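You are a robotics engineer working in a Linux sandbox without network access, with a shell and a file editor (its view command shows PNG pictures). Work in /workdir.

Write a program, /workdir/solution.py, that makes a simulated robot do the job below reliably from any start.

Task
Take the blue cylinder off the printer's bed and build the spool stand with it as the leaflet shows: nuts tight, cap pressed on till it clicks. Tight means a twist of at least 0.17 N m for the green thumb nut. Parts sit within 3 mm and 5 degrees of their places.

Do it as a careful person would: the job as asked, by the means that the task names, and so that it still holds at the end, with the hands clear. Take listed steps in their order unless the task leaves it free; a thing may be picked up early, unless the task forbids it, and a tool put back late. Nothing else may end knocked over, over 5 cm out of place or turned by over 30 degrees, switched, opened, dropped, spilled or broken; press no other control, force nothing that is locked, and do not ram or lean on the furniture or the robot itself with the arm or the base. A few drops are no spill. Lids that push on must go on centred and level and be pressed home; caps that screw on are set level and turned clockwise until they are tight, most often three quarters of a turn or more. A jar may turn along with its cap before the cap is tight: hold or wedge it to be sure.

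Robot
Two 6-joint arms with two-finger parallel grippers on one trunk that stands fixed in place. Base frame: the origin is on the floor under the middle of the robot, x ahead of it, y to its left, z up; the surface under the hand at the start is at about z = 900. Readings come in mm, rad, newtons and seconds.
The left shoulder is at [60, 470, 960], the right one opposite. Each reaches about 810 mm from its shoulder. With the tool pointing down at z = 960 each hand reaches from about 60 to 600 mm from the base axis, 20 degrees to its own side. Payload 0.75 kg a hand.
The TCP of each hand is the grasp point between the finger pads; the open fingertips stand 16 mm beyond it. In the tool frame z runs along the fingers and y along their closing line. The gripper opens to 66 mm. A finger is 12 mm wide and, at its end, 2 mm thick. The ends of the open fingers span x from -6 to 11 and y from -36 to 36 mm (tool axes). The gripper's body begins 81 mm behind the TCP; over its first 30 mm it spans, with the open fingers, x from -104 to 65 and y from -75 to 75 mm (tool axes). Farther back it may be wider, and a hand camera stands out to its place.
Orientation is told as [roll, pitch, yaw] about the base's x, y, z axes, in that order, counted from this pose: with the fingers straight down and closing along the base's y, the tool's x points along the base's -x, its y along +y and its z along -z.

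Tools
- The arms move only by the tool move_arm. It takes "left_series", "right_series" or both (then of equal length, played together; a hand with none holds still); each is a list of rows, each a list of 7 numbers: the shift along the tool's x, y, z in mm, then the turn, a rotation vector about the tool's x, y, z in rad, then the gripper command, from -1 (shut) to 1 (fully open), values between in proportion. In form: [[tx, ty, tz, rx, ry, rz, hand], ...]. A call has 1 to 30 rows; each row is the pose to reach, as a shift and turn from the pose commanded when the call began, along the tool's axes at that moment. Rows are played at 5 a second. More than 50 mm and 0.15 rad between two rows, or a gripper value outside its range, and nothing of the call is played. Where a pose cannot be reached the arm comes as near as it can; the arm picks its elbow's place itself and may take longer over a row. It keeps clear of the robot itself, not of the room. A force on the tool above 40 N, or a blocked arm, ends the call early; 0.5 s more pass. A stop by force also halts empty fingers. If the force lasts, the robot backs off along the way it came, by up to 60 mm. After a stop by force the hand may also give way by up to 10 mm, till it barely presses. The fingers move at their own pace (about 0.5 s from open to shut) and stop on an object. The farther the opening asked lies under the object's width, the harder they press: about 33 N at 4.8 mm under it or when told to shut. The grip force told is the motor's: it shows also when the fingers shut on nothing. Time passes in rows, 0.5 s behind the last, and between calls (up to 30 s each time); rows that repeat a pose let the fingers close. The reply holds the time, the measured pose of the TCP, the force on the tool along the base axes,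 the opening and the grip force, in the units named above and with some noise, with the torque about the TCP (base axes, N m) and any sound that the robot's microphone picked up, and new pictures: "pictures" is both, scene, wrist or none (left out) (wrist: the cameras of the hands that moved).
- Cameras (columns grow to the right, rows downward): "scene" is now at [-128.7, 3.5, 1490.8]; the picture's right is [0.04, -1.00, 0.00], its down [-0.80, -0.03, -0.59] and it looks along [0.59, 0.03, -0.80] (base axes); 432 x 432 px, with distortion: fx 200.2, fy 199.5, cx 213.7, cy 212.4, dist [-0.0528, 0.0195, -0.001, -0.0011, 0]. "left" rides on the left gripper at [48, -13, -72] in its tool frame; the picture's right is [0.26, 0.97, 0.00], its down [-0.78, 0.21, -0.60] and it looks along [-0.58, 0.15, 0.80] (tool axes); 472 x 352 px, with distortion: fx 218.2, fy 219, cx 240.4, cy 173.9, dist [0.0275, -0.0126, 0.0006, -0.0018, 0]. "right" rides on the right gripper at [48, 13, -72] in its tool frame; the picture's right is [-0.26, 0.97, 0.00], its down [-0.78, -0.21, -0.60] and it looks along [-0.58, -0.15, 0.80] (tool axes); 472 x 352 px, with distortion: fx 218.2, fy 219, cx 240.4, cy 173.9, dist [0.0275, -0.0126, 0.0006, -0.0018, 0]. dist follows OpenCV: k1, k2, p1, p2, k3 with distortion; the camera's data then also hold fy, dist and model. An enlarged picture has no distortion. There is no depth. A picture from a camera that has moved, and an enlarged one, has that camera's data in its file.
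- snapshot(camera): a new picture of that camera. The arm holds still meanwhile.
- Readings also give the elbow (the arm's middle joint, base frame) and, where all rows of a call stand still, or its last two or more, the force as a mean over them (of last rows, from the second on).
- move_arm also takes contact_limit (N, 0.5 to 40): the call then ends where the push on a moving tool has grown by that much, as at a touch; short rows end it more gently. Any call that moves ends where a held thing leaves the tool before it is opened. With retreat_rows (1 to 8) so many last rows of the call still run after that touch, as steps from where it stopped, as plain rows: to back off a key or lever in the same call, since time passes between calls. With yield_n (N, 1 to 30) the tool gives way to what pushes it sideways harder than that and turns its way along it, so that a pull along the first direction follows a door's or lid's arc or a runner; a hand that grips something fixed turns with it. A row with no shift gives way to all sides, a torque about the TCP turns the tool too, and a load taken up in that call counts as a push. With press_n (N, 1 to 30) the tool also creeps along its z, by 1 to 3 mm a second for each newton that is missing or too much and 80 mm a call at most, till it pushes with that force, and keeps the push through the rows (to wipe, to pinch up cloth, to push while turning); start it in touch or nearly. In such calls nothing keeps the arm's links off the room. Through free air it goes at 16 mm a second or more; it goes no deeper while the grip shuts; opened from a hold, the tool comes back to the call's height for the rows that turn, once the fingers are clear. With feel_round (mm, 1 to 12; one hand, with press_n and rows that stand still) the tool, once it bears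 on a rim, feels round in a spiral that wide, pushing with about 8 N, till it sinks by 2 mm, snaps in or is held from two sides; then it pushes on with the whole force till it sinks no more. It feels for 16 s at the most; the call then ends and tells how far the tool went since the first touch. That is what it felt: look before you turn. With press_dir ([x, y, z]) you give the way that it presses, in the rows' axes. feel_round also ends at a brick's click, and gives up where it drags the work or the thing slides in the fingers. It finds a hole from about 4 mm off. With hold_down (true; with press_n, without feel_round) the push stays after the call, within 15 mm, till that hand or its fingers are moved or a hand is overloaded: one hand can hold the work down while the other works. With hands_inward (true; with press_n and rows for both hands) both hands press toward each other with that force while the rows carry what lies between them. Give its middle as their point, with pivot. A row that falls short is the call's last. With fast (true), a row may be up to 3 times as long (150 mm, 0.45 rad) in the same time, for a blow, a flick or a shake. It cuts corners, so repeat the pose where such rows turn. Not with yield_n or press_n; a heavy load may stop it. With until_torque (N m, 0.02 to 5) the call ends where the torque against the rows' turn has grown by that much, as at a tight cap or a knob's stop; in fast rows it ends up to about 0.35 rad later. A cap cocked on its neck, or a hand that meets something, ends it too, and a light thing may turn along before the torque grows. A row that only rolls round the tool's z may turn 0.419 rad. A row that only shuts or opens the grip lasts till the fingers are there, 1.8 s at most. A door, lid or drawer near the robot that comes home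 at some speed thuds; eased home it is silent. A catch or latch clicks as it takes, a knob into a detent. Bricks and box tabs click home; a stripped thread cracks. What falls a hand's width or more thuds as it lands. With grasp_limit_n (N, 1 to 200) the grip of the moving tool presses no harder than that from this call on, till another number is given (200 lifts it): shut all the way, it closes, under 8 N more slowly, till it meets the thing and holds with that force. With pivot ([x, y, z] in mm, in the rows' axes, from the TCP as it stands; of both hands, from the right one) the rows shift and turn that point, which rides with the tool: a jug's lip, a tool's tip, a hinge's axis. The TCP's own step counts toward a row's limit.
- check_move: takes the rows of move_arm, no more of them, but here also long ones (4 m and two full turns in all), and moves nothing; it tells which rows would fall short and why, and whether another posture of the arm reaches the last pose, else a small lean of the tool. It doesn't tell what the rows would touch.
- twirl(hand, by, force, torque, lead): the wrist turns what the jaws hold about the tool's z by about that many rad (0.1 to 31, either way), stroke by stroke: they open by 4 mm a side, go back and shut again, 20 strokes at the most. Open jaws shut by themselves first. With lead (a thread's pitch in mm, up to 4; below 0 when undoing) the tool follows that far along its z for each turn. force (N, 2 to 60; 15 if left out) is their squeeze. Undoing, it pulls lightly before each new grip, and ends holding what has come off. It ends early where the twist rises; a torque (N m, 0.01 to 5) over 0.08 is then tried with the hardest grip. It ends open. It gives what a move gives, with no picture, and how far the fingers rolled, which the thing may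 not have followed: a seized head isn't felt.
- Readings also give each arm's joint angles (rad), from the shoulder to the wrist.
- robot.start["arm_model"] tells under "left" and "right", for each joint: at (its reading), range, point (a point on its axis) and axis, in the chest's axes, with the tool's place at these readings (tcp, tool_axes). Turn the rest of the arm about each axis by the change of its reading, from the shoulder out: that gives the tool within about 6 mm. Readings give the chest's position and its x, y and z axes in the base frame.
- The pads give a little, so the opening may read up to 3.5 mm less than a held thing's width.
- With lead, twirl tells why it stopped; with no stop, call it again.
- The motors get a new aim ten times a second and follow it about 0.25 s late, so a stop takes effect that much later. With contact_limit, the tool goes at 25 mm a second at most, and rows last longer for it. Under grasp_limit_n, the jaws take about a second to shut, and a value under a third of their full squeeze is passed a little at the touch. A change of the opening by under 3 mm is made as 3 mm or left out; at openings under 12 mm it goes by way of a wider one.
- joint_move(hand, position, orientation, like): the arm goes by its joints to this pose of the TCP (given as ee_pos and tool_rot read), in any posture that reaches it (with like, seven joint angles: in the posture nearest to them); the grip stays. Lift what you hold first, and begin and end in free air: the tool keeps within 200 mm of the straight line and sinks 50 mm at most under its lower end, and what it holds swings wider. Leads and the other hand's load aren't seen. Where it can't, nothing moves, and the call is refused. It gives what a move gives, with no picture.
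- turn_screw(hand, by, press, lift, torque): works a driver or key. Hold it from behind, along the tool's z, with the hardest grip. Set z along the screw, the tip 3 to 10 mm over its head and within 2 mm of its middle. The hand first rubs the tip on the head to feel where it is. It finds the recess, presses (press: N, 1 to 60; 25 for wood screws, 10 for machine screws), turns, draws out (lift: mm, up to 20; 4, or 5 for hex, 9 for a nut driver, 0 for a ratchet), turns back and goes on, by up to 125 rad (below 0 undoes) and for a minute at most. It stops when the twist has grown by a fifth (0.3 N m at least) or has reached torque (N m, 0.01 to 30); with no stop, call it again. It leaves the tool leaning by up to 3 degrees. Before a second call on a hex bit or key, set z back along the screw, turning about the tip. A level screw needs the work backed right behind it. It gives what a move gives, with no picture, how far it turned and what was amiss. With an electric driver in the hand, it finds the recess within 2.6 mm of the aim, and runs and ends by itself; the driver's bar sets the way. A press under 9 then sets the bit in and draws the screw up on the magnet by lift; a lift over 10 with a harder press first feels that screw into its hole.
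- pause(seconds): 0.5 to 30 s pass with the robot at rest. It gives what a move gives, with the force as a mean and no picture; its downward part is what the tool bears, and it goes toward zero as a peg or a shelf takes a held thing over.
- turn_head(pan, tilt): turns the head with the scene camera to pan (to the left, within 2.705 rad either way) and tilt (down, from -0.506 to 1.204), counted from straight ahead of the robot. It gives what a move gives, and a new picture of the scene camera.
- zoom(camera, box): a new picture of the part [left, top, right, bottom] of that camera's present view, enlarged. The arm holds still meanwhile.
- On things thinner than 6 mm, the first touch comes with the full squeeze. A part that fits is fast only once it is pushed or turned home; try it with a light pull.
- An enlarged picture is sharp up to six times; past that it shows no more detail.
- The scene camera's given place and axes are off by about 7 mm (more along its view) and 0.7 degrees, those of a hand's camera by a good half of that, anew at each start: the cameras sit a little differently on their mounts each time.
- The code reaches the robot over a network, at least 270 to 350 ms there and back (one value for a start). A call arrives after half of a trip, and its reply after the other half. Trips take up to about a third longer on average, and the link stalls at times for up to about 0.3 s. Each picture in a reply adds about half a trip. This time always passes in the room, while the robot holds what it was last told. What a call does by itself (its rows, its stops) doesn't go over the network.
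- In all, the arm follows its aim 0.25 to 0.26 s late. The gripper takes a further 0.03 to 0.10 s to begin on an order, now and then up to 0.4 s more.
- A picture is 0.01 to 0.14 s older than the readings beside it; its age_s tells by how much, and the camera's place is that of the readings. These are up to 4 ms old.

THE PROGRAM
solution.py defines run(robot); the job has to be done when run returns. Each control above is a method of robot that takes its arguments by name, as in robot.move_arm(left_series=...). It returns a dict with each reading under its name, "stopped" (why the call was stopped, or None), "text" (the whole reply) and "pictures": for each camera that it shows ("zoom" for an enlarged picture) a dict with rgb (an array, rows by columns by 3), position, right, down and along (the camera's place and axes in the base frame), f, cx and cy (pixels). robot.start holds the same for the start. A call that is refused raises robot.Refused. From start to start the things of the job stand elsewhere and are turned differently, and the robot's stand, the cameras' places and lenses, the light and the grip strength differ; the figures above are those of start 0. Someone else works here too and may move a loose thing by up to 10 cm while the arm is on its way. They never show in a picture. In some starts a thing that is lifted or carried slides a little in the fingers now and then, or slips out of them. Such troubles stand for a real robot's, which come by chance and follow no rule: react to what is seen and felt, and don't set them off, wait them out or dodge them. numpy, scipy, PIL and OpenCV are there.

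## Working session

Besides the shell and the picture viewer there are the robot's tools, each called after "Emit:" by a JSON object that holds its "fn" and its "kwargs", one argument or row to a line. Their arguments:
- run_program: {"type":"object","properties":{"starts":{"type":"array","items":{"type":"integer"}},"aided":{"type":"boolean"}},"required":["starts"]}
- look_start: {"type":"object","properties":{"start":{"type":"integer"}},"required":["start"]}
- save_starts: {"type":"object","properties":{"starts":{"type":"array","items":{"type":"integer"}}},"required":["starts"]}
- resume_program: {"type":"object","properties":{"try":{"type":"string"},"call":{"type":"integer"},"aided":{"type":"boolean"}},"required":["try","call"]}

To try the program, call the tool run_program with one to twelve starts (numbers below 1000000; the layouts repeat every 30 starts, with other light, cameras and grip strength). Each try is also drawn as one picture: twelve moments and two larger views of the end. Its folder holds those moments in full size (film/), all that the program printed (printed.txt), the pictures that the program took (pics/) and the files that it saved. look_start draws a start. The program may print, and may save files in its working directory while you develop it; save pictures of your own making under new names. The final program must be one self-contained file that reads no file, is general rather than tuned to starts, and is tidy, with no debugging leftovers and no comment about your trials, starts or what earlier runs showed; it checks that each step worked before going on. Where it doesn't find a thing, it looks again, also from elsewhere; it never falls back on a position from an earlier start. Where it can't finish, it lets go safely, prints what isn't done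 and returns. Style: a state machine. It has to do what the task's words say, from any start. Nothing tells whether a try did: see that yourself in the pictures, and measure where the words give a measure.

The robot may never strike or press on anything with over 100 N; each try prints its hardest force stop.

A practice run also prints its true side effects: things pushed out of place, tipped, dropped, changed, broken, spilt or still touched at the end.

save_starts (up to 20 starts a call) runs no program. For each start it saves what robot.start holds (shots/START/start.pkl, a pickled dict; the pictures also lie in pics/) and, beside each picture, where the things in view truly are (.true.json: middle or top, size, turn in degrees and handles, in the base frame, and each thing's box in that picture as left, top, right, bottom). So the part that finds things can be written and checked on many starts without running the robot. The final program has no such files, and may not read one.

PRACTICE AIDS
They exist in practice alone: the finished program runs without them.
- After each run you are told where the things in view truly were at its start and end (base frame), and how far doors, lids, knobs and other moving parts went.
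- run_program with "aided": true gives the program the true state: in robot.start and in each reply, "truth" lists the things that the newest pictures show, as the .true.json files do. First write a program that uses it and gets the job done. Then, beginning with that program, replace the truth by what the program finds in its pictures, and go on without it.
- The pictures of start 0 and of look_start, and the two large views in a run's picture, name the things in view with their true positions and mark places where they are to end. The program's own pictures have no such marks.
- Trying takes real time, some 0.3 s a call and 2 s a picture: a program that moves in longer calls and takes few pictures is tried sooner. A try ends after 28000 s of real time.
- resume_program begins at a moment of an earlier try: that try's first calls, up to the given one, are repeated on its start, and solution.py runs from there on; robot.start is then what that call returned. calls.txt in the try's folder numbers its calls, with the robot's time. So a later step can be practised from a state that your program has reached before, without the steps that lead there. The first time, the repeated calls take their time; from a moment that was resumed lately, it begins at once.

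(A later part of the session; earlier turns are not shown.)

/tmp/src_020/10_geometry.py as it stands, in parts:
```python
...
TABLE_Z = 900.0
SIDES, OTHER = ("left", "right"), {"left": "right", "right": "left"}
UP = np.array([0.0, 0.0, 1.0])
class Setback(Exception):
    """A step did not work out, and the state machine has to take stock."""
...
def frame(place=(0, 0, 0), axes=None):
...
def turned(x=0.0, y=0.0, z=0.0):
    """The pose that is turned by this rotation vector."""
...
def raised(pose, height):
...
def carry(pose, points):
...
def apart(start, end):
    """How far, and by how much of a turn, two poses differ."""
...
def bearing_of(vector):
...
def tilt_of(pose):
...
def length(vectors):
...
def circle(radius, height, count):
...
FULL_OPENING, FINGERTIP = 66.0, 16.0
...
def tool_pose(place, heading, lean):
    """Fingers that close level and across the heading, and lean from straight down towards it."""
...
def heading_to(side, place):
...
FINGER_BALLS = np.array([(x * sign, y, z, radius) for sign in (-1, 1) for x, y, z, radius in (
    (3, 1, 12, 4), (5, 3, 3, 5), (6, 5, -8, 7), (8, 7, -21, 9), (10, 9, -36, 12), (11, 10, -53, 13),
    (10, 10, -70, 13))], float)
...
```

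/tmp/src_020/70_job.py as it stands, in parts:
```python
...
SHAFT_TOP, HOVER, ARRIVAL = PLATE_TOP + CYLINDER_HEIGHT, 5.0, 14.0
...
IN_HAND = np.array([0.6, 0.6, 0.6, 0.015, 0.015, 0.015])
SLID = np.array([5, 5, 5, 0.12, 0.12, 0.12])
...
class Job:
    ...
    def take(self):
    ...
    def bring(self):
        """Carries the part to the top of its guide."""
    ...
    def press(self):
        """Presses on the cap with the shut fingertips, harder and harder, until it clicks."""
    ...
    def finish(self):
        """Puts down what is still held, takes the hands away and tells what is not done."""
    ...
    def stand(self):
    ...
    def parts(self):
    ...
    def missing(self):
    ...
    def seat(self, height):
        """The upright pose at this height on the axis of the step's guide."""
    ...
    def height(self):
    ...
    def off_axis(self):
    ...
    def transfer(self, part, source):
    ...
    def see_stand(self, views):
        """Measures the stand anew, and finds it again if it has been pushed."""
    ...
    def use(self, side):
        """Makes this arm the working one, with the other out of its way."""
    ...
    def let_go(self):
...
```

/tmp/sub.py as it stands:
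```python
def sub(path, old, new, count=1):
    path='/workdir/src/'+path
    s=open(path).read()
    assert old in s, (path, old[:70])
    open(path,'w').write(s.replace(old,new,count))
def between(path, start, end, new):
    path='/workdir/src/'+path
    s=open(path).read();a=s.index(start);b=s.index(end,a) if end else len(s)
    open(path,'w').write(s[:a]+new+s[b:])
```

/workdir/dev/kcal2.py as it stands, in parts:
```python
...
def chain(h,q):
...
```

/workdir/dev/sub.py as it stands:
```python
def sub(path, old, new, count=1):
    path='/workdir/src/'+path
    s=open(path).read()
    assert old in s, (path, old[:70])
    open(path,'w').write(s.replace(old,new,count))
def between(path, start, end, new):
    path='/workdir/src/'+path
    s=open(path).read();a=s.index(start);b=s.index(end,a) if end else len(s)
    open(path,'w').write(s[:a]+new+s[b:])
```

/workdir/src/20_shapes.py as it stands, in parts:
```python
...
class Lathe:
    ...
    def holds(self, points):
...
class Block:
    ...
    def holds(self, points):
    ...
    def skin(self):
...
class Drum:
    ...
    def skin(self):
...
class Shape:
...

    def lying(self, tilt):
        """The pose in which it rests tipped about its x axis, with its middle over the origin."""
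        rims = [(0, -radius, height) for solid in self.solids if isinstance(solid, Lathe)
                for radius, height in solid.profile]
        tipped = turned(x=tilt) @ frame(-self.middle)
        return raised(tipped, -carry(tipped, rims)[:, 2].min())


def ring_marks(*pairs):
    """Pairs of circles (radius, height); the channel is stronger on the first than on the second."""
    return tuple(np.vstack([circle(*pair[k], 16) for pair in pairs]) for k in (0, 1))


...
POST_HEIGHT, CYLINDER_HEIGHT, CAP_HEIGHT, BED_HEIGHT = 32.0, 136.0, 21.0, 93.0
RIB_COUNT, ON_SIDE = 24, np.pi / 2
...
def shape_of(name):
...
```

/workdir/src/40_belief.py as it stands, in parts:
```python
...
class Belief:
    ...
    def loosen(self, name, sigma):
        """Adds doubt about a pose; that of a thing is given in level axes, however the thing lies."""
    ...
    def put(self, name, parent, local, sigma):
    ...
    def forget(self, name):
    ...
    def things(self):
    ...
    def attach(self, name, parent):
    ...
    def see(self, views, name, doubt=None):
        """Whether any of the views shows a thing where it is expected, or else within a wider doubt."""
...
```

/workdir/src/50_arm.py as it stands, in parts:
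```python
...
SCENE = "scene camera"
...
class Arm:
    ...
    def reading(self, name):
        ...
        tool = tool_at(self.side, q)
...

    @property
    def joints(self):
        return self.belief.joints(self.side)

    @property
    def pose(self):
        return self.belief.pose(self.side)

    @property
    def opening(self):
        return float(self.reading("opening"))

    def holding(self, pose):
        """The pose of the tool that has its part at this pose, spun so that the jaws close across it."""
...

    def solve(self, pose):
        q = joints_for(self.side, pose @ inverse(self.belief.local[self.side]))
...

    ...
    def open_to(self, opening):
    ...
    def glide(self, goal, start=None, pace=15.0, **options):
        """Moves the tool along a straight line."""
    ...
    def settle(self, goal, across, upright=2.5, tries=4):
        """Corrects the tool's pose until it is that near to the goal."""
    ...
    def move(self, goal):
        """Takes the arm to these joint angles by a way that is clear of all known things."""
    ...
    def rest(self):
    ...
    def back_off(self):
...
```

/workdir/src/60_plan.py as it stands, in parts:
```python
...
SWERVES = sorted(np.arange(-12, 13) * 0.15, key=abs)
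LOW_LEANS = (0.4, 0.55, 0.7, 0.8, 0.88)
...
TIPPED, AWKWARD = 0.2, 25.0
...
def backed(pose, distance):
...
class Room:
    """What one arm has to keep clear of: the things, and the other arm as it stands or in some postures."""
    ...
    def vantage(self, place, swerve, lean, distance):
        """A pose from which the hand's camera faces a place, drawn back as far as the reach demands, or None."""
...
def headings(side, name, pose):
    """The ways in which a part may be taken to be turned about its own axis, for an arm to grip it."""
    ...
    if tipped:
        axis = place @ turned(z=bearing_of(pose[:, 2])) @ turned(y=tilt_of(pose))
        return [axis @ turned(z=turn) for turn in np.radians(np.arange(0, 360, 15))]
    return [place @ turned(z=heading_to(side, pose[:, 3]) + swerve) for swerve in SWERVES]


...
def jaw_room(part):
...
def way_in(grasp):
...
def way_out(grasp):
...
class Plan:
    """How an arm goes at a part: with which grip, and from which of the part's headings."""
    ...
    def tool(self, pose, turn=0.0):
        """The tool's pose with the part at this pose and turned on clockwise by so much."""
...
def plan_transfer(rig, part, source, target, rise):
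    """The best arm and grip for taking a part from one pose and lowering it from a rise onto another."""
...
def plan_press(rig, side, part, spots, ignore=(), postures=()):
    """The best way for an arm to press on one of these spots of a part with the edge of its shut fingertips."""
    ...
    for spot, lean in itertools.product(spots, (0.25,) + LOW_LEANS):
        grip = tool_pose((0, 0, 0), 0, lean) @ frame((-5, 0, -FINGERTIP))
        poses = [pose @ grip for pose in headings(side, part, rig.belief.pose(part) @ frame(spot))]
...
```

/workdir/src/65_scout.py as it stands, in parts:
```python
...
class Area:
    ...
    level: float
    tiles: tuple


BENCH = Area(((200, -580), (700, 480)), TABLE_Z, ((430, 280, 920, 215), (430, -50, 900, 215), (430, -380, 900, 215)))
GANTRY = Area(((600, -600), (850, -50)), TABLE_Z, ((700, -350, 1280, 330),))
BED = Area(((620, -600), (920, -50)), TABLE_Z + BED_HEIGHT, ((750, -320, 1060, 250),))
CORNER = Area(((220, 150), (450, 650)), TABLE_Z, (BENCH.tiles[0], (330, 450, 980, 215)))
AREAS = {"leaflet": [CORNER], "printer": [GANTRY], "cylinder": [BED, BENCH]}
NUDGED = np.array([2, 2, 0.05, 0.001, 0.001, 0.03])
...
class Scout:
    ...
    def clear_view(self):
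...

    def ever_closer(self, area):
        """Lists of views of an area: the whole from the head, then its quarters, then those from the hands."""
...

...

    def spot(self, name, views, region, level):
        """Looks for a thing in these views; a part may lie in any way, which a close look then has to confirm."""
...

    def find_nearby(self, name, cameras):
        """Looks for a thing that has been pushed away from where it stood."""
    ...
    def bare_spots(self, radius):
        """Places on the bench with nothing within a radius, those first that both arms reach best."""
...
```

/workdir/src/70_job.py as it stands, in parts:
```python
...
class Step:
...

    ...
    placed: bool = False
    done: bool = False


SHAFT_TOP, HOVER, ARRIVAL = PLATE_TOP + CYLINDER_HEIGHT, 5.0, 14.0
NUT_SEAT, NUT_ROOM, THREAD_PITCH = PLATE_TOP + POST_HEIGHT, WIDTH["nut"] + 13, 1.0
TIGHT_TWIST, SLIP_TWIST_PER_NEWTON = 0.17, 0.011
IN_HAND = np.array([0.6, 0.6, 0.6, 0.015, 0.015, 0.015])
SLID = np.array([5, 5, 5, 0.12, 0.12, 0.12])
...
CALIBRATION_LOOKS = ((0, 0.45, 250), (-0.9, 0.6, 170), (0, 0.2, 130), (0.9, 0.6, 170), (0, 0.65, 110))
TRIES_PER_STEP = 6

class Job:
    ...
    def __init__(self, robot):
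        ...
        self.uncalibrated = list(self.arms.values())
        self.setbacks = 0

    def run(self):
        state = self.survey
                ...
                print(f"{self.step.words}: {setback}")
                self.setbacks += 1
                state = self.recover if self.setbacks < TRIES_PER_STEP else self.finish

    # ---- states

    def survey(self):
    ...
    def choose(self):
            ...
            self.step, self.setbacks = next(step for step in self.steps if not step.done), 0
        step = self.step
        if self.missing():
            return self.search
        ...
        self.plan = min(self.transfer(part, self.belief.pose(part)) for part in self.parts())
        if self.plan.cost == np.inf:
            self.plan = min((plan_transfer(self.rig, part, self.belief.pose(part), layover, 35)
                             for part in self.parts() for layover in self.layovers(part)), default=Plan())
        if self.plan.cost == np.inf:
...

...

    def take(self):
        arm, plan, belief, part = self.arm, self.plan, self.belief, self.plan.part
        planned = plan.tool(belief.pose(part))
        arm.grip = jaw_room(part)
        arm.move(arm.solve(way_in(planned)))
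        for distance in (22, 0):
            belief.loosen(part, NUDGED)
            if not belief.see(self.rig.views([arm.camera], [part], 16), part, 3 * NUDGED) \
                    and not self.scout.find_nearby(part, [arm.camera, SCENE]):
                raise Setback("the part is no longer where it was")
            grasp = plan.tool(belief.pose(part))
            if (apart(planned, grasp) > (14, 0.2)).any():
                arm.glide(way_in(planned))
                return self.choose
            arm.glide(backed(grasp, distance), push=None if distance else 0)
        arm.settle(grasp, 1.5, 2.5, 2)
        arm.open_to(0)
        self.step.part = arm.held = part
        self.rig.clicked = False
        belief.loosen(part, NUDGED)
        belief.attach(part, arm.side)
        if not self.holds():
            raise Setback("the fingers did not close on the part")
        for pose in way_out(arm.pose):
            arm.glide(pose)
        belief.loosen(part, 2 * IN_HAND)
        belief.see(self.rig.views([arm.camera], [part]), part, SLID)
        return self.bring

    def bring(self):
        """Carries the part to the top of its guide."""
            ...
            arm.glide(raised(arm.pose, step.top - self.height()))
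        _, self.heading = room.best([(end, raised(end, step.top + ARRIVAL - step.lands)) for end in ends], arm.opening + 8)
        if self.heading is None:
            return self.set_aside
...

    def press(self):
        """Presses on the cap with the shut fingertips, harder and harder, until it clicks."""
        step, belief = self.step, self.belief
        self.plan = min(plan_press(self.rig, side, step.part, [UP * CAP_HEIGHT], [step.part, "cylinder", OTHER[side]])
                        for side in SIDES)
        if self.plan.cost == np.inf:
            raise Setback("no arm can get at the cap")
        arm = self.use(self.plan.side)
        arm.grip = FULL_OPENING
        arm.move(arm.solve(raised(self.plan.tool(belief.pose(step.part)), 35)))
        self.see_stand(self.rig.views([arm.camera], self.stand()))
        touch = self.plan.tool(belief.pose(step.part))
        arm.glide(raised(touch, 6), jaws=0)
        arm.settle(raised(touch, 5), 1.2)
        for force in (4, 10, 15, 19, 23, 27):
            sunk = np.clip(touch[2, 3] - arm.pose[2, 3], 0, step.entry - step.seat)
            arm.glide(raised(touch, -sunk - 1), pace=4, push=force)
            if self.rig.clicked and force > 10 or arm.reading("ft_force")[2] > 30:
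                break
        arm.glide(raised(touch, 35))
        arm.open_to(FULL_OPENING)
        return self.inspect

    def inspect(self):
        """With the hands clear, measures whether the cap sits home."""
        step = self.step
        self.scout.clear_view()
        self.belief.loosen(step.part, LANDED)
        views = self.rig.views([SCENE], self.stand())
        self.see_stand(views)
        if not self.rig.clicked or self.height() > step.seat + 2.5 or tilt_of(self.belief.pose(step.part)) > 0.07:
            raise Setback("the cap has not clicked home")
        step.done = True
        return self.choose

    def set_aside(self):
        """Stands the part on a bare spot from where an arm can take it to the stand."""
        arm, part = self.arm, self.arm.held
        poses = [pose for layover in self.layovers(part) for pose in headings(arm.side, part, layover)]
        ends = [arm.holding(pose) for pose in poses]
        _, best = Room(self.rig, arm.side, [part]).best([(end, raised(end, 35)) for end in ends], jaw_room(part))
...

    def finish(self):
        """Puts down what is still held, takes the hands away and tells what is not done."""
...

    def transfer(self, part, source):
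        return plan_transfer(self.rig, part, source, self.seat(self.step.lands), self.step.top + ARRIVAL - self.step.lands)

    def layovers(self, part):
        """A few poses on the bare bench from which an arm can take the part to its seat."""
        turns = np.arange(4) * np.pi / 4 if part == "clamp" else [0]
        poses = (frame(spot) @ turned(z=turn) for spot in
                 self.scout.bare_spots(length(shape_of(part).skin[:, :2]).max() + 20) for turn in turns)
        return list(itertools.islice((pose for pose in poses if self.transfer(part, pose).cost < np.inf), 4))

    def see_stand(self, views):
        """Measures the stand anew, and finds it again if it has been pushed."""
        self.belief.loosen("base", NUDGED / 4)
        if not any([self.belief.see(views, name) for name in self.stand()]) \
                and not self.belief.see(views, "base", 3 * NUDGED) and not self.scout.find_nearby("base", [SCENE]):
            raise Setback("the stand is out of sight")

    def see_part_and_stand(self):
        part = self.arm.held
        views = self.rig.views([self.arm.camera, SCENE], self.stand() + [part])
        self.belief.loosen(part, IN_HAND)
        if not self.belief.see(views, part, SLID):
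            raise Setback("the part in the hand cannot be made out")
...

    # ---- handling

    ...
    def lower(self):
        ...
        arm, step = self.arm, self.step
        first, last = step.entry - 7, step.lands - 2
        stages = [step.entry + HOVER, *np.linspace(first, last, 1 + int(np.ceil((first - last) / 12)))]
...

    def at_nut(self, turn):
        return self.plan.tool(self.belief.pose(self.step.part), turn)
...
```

```bash
cd /workdir/dev; python3 - <<'E'
from sub import *
p='65_scout.py'
sub(p,'''    tiles: tuple

''','''    tiles: tuple

    @property
    def quarters(self):
        return sorted(((x + i * radius / 2.5, y + j * radius / 2.5, z, radius * 0.62)
                       for x, y, z, radius in self.tiles for i in (-1, 1) for j in (-1, 1)), key=lambda tile: tile[1])

''')
between(p,'    def ever_closer(','    def spot(','''    def ever_closer(self, areas):
        """Areas with views of them: the whole from the head, then the quarters, then those from the hands."""
        for area in areas:
            yield area, [self.tile(SCENE, tile) for tile in area.tiles]
        for area in areas:
            yield area, [self.tile(SCENE, tile) for tile in area.quarters]
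        for area, tile in ((area, tile) for area in areas for tile in area.quarters):
            arm, other = (self.rig.arms[side] for side in (SIDES if tile[1] > 0 else SIDES[::-1]))
            other.rest()
            pose = Room(self.rig, arm.side).vantage(tile[:3], 0, 0.5 if tile[2] < 1000 else 1.2, 200)
            if pose is not None:
                arm.move(arm.solve(pose))
                yield area, [self.tile(arm.camera, tile)]

    def find(self, name):
        self.clear_view()
        return any(self.spot(name, views, area.region, area.level)
                   for area, views in self.ever_closer(AREAS.get(name, [BENCH])))

''')
p='60_plan.py'
sub(p,'''        axis = place @ turned(z=bearing_of(pose[:, 2])) @ turned(y=tilt_of(pose))
        return [axis @ turned(z=turn) for turn in np.radians(np.arange(0, 360, 15))]''','''        level = bearing_of(-pose[2]) if tilt_of(pose) < np.pi - 2 * TIPPED else 0
        return [pose @ turned(z=level + turn) for turn in np.linspace(0, 2 * np.pi, len(SWERVES))]''')

p='70_job.py'
sub(p,'TRIES_PER_STEP = 6','''SWINGS = (0.35, -0.35, 0.7, -0.7, 1.05, -1.05)
TRIES_PER_STEP = 10''')
sub(p,'''        self.setbacks = 0

    def run(self):''','''        self.source, self.setbacks = np.eye(4), 0

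    def run(self):''')
sub(p,'''                self.setbacks += 1
                state = self.recover if self.setbacks < TRIES_PER_STEP else self.finish
''','''                self.setbacks += 1
                state = self.recover
            if state and self.setbacks >= TRIES_PER_STEP:
                state = self.finish
''')
sub(p,'''        step = self.step
        if self.missing():''','''        step, self.rig.whim = self.step, max(self.setbacks - 1, 0)
        if self.missing():''')
between(p,'''        if self.plan.cost == np.inf:
            self.plan = min((plan_transfer''','''        if self.plan.cost == np.inf:
            self.belief.forget''','''        if self.plan.cost == np.inf:
            self.plan = min(self.relay(part) for part in self.parts())
''')
between(p,'    def take(self):','    def bring(self):','''    def take(self):
        """Goes at the part with two looks on the way, grips it and lifts it."""
        arm, plan, belief, part = self.arm, self.plan, self.belief, self.plan.part
        planned = plan.tool(belief.pose(part))
        arm.grip = jaw_room(part)
        arm.move(arm.solve(way_in(planned)))
        for distance in (22, 0):
            belief.loosen(part, NUDGED)
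            seen = belief.see(self.rig.views([arm.camera], [part], 16), part, 3 * NUDGED) \\
                or self.scout.find_nearby(part, [arm.camera, SCENE])
            if not seen or (apart(planned, grasp := plan.tool(belief.pose(part))) > (14, 0.2)).any():
                raise Setback("the part is no longer where it was")
            arm.glide(backed(grasp, distance), push=None if distance else 0)
        arm.settle(grasp, 1.5, 2.5, 2)
        arm.open_to(0)
        self.step.part = arm.held = part
        self.source, self.rig.clicked = belief.pose(part), False
        belief.loosen(part, NUDGED)
        belief.attach(part, arm.side)
        if not self.holds():
            raise Setback("the fingers did not close on the part")
        for pose in way_out(arm.pose):
            arm.glide(pose)
        belief.loosen(part, 2 * IN_HAND)
        self.see_load(self.rig.views([arm.camera], [part]))
        return self.bring

''')
sub(p,'''        _, self.heading = room.best([(end, raised(end, step.top + ARRIVAL - step.lands)) for end in ends], arm.opening + 8)
''','''        _, self.heading = room.best([(end, raised(end, step.rise)) for end in ends], arm.opening + 8)
''')
sub(p,'''    done: bool = False

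''','''    done: bool = False

    @property
    def rise(self):
        return self.top + ARRIVAL - self.lands

''')
between(p,'    def press(self):','    def finish(self):','''    def press(self):
        """Presses on the cap with the shut fingertips; where it cocks instead of clicking, nearer to its high side."""
        step, belief = self.step, self.belief
        self.plan = min(plan_press(self.rig, side, step.part, [UP * CAP_HEIGHT], [step.part, "cylinder", OTHER[side]])
                        for side in SIDES)
        if self.plan.cost == np.inf:
            raise Setback("no arm can get at the cap")
        arm = self.use(self.plan.side)
        arm.grip = FULL_OPENING
        arm.move(arm.solve(raised(self.plan.tool(belief.pose(step.part)), 35)))
        self.see_cap()
        touch = self.plan.tool(belief.pose(step.part))
        for _ in range(4):
            arm.glide(raised(touch, 7), jaws=0)
            arm.settle(raised(touch, 6), 1.0)
            self.bear_down(touch)
            if self.rig.clicked:
                break
            arm.glide(raised(touch, 7))
            touch = frame(np.clip(-30 * belief.pose(step.part)[:3, 2], (-3, -3, 0), (3, 3, 0))) @ touch
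        arm.glide(raised(touch, 35))
        arm.open_to(FULL_OPENING)
        return self.inspect

    def inspect(self):
        """Measures whether the cap sits home; one that has clicked without going down is taken off again."""
        step, gap = self.step, self.see_cap()
        if not self.rig.clicked:
            raise Setback("the cap has not clicked")
        if gap > 0.7 or tilt_of(self.belief.pose(step.part)) > 0.07:
            step.placed = False
            self.belief.attach(step.part, None)
            raise Setback("the cap does not sit home")
        step.done = True
        return self.choose

    def set_aside(self):
        """Puts the part down on the bench, if it can be done so that an arm can take it from there to the stand."""
        arm, part = self.arm, self.arm.held
        neatly = ([arm.holding(pose) for pose in headings(arm.side, part, layover)]
                  for layover in self.layovers(part, self.source))
        anyhow = ([arm.grounded(tool_pose(spot, heading_to(arm.side, spot), lean)) for lean in LOW_LEANS]
                  for spot in self.scout.bare_spots(40))
        for ends in itertools.chain(neatly, anyhow):
            cost, best = Room(self.rig, arm.side, [part]).best([(end, raised(end, 35)) for end in ends], jaw_room(part))
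            if cost < AWKWARD:
                break
        else:
            raise Setback("there is no place to set the part down")
        arm.move(arm.solve(raised(ends[best], 35)))
        self.see_load(self.rig.views([arm.camera], [part]))
        arm.glide(raised(arm.grounded(ends[best]), -1.5), pace=6, push=0)
        self.let_go()
        self.belief.forget(part)
        self.setbacks += 1
        return self.choose

    def recover(self):
        """After a setback: goes on with a part that is still in the hand or grips it anew, or else clears the hand."""
        arm = self.arm
        if SCENE not in self.belief.local:
            return self.survey
        if arm.held and self.holds():
            return self.choose if self.setbacks % 3 else self.set_aside
        if arm.held:
            self.step.placed = self.off_axis() < 25
            self.belief.attach(arm.held, None)
            if not self.step.placed:
                self.belief.forget(arm.held)
            arm.held = None
        for arm in (arm, self.arms[OTHER[arm.side]]):
            if not arm.resting:
                arm.open_to(max(arm.opening + 10, arm.grip))
                arm.back_off()
        self.scout.clear_view()
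        return self.choose

''')
between(p,'    def transfer(','    def see_stand(','''    def transfer(self, part, source):
        return plan_transfer(self.rig, part, source, self.seat(self.step.lands), self.step.rise)

    def relay(self, part):
        """A plan for taking a part that cannot go straight to its seat to a layover on the bench."""
        source = self.belief.pose(part)
        plans = (plan_transfer(self.rig, part, source, layover, 35) for layover in self.layovers(part, source))
        return min(itertools.islice((plan for plan in plans if plan.cost < np.inf), 3), default=Plan())

    def layovers(self, part, source):
        """Poses on the bench, at a part's source or on bare spots, from which an arm can take it to its seat."""
        shape, others = shape_of(part), [name for name in self.belief.things() if name != part]
        spots = [(*carry(source, shape.middle)[:2], TABLE_Z)]
        spots += self.scout.bare_spots(length(shape.skin[:, :2]).max() + 20)
        for tilt, spot in itertools.product((0, ON_SIDE) if ON_SIDE in shape.tilts else (0,), spots):
            for turn in np.arange(8 if tilt else 1 if shape.round else 4) * np.pi / 4:
                pose = frame(spot) @ turned(z=bearing_of(source[:, 0]) + turn) @ shape.lying(tilt)
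                if all(self.belief.distance(name, carry(pose, shape.skin)).min() > 5 for name in others) \\
                        and self.transfer(part, pose).cost < np.inf:
                    yield pose

''')
between(p,'    def see_part_and_stand(','    # ---- handling','''    def see_load(self, views):
        """Whether the views show the part in the hand, which may have slid or swung round between the pads."""
        belief, part = self.belief, self.arm.held
        held = belief.local[part]
        belief.loosen(part, IN_HAND)
        if belief.see(views, part, SLID):
            return True
        for swing in SWINGS + (0,):
            belief.put(part, self.arm.side, frame(5 * UP) @ turned(y=swing) @ frame(-5 * UP) @ held, SLID)
            if belief.see(views, part):
                return True
        return False

    def see_part_and_stand(self):
        views = self.rig.views([self.arm.camera, SCENE], self.stand() + [self.arm.held])
        if not self.see_load(views):
            raise Setback("the part in the hand cannot be made out")
        self.see_stand(views)

    def see_cap(self):
        """Measures how far the cap stands over its seat."""
        self.belief.loosen("cap", (1.5, 1.5, 2, 0.06, 0.06, 0))
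        self.belief.loosen("base", NUDGED / 2)
        views = self.rig.views([self.arm.camera], self.stand())
        if not {name: self.belief.see(views, name) for name in self.stand()}["cap"]:
            raise Setback("the cap cannot be made out")
        return self.height() - self.step.seat

''')
sub(p,'first, last = step.entry - 7, step.lands - 2','first, last = step.entry - 7, step.lands + (2 if step.kind == "cap" else -2)')
sub(p,'''    def at_nut(self''','''    def bear_down(self, touch):
        """Pushes straight down on the cap, harder and harder, until it clicks or cocks."""
        arm, goal = self.arm, touch
        for force in (2, 7, 11, 15, 19, 22):
            arm.glide(goal, pace=4, push=force)
            if self.rig.clicked or arm.reading("ft_force")[2] > 28:
                return
            self.see_cap()
            if tilt_of(self.belief.pose("cap")) > 0.1:
                return
            drift = (arm.pose - touch)[:2, 3]
            goal = frame((*(goal[:2, 3] - 0.6 * drift), arm.pose[2, 3] - 1), touch[:3, :3])

    def at_nut(self''')
sub('50_arm.py','''    def solve(self, pose):''','''    def grounded(self, pose):
        """The pose of the tool, lowered or raised until its part or a finger touches the bench."""
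        balls = FINGER_BALLS[:, :3] + (0, self.opening / 2, 4)
        part = carry(self.belief.local[self.held], shape_of(self.held).rims)
        return raised(pose, TABLE_Z - carry(pose, np.vstack([part, balls, balls * (1, -1, 1)]))[:, 2].min())

    def solve(self, pose):''')
between('20_shapes.py','    def lying(','def ring_marks','''    @property
    def rims(self):
        return np.vstack([circle(*corner, 24) + solid.origin for solid in self.solids if isinstance(solid, Lathe)
                          for corner in solid.profile])

    def lying(self, tilt):
        """The pose in which it rests tipped about its x axis, with its middle over the origin."""
        tipped = turned(x=tilt) @ frame(-self.middle)
        return raised(tipped, -carry(tipped, self.rims)[:, 2].min())


''')
sub('60_plan.py','frame((-5, 0, -FINGERTIP))','frame((-6.5, 0, -FINGERTIP))')
E
cd ..; ./build.sh && python3 dev/lint.py; cat dev/tplan.py
```

```text
attr? self SIGHT_STEPS 471
from core import *
class FakeRig: pass
def scene(s):
    tr=json.load(open(f'/workdir/shots/{s}/pics/000_scene.true.json'))['things']
    g=lambda n:[t for t in tr if t['name']==TN[n]]
    r=FakeRig();b=r.belief=Belief();r.arms={k:FakeRig() for k in SIDES}
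    for k,a in r.arms.items(): a.side,a.joints=k,REST[k]
    P=lambda t,z=900:frame((*t['centre'][:2],z))@turned(z=np.radians(t.get('yaw') or 0))
    for n in('base','clamp','bearing','platter','cap'): b.put(n,None,P(g(n)[0]),RESTING)
    b.put('cylinder',None,P(g('cylinder')[0],993),RESTING)
    for k,t in zip('ab',g('nut')): b.put('nut '+k,None,P(t),RESTING)
    if g('leaflet'): b.put('leaflet',None,P(g('leaflet')[0])@turned(z=np.pi/2)@frame((-96.5,-132.5,0)),RESTING)
    b.put('printer',None,frame((*(np.array(g('printer')[0]['centre'][:2])+(115,-277.5)),900)),RESTING)
    return r
def sh(p): return (f"{p.side[0]}{p.cost:.0f}/{np.pi-tilt_of(p.grip):.1f}".replace('0.','.') if p.cost<np.inf else 'NONE')+(f"s{p.sweep:.1f}" if p.sweep else '')
if __name__=='__main__':
  for s in map(int,sys.argv[1:]) if len(sys.argv)>1 else range(30):
    r=scene(s);b=r.belief;t0=time.time();out=[];nuts=['nut a','nut b']
    for n,seat,top in(('cylinder',(0,0,14),72),('clamp',(0,0,14),138),('nut',(-62,0,52),76),('nut',(62,0,52),76),('bearing',(0,0,64),154),('platter',(0,0,76),154),('cap',(0,0,138),154)):
        T=b.pose('base')@frame(seat)
        p=min(plan_transfer(r,m,b.pose(m),T,top+14-seat[2]) for m in(nuts if n=='nut' else [n]))
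        m=p.part or (nuts[0] if n=='nut' else n);b.put(m,'base',frame(seat),RESTING);out.append(sh(p))
        if n=='nut': nuts.remove(m);k=plan_stroke(r,m);h=plan_press(r,OTHER[k.side],'base',HOLDS,postures=[joints_for(k.side,k.tool(b.pose(m),t)) for t in np.linspace(0,k.sweep,7)]);out.append('('+sh(k)+' '+sh(h)+')')
        if n=='cap': out.append('('+sh(min(plan_press(r,k,m,[UP*21],[m,'cylinder']) for k in SIDES))+')')
    print(s,int(time.time()-t0),*out)
```

```bash
cd /workdir && ls && ls dev src && wc -l src/*.py
```

```text
build.sh
dev
pics
runs
shots
solution.py
src
start0
dev:
core.py
drift.py
events.py
fric.py
fric2.py
fric3.py
gbase.py
gparts.py
kcal.py
kcal2.py
kin0.py
knurl.py
layouts.py
lib0.py
lint.py
meas.py
meas2.py
mont.py
nutyaw.py
reach.py
rep.py
resid.py
resume.py
st.py
sub.py
tail.py
tfall.py
tplan.py
track.py
tsurvey.py
vis0.py
zooms.py

src:
10_geometry.py
20_shapes.py
30_vision.py
40_belief.py
50_arm.py
60_plan.py
65_scout.py
70_job.py
  187 src/10_geometry.py
  211 src/20_shapes.py
  255 src/30_vision.py
  189 src/40_belief.py
  226 src/50_arm.py
  216 src/60_plan.py
  103 src/65_scout.py
  544 src/70_job.py
 1931 total
```

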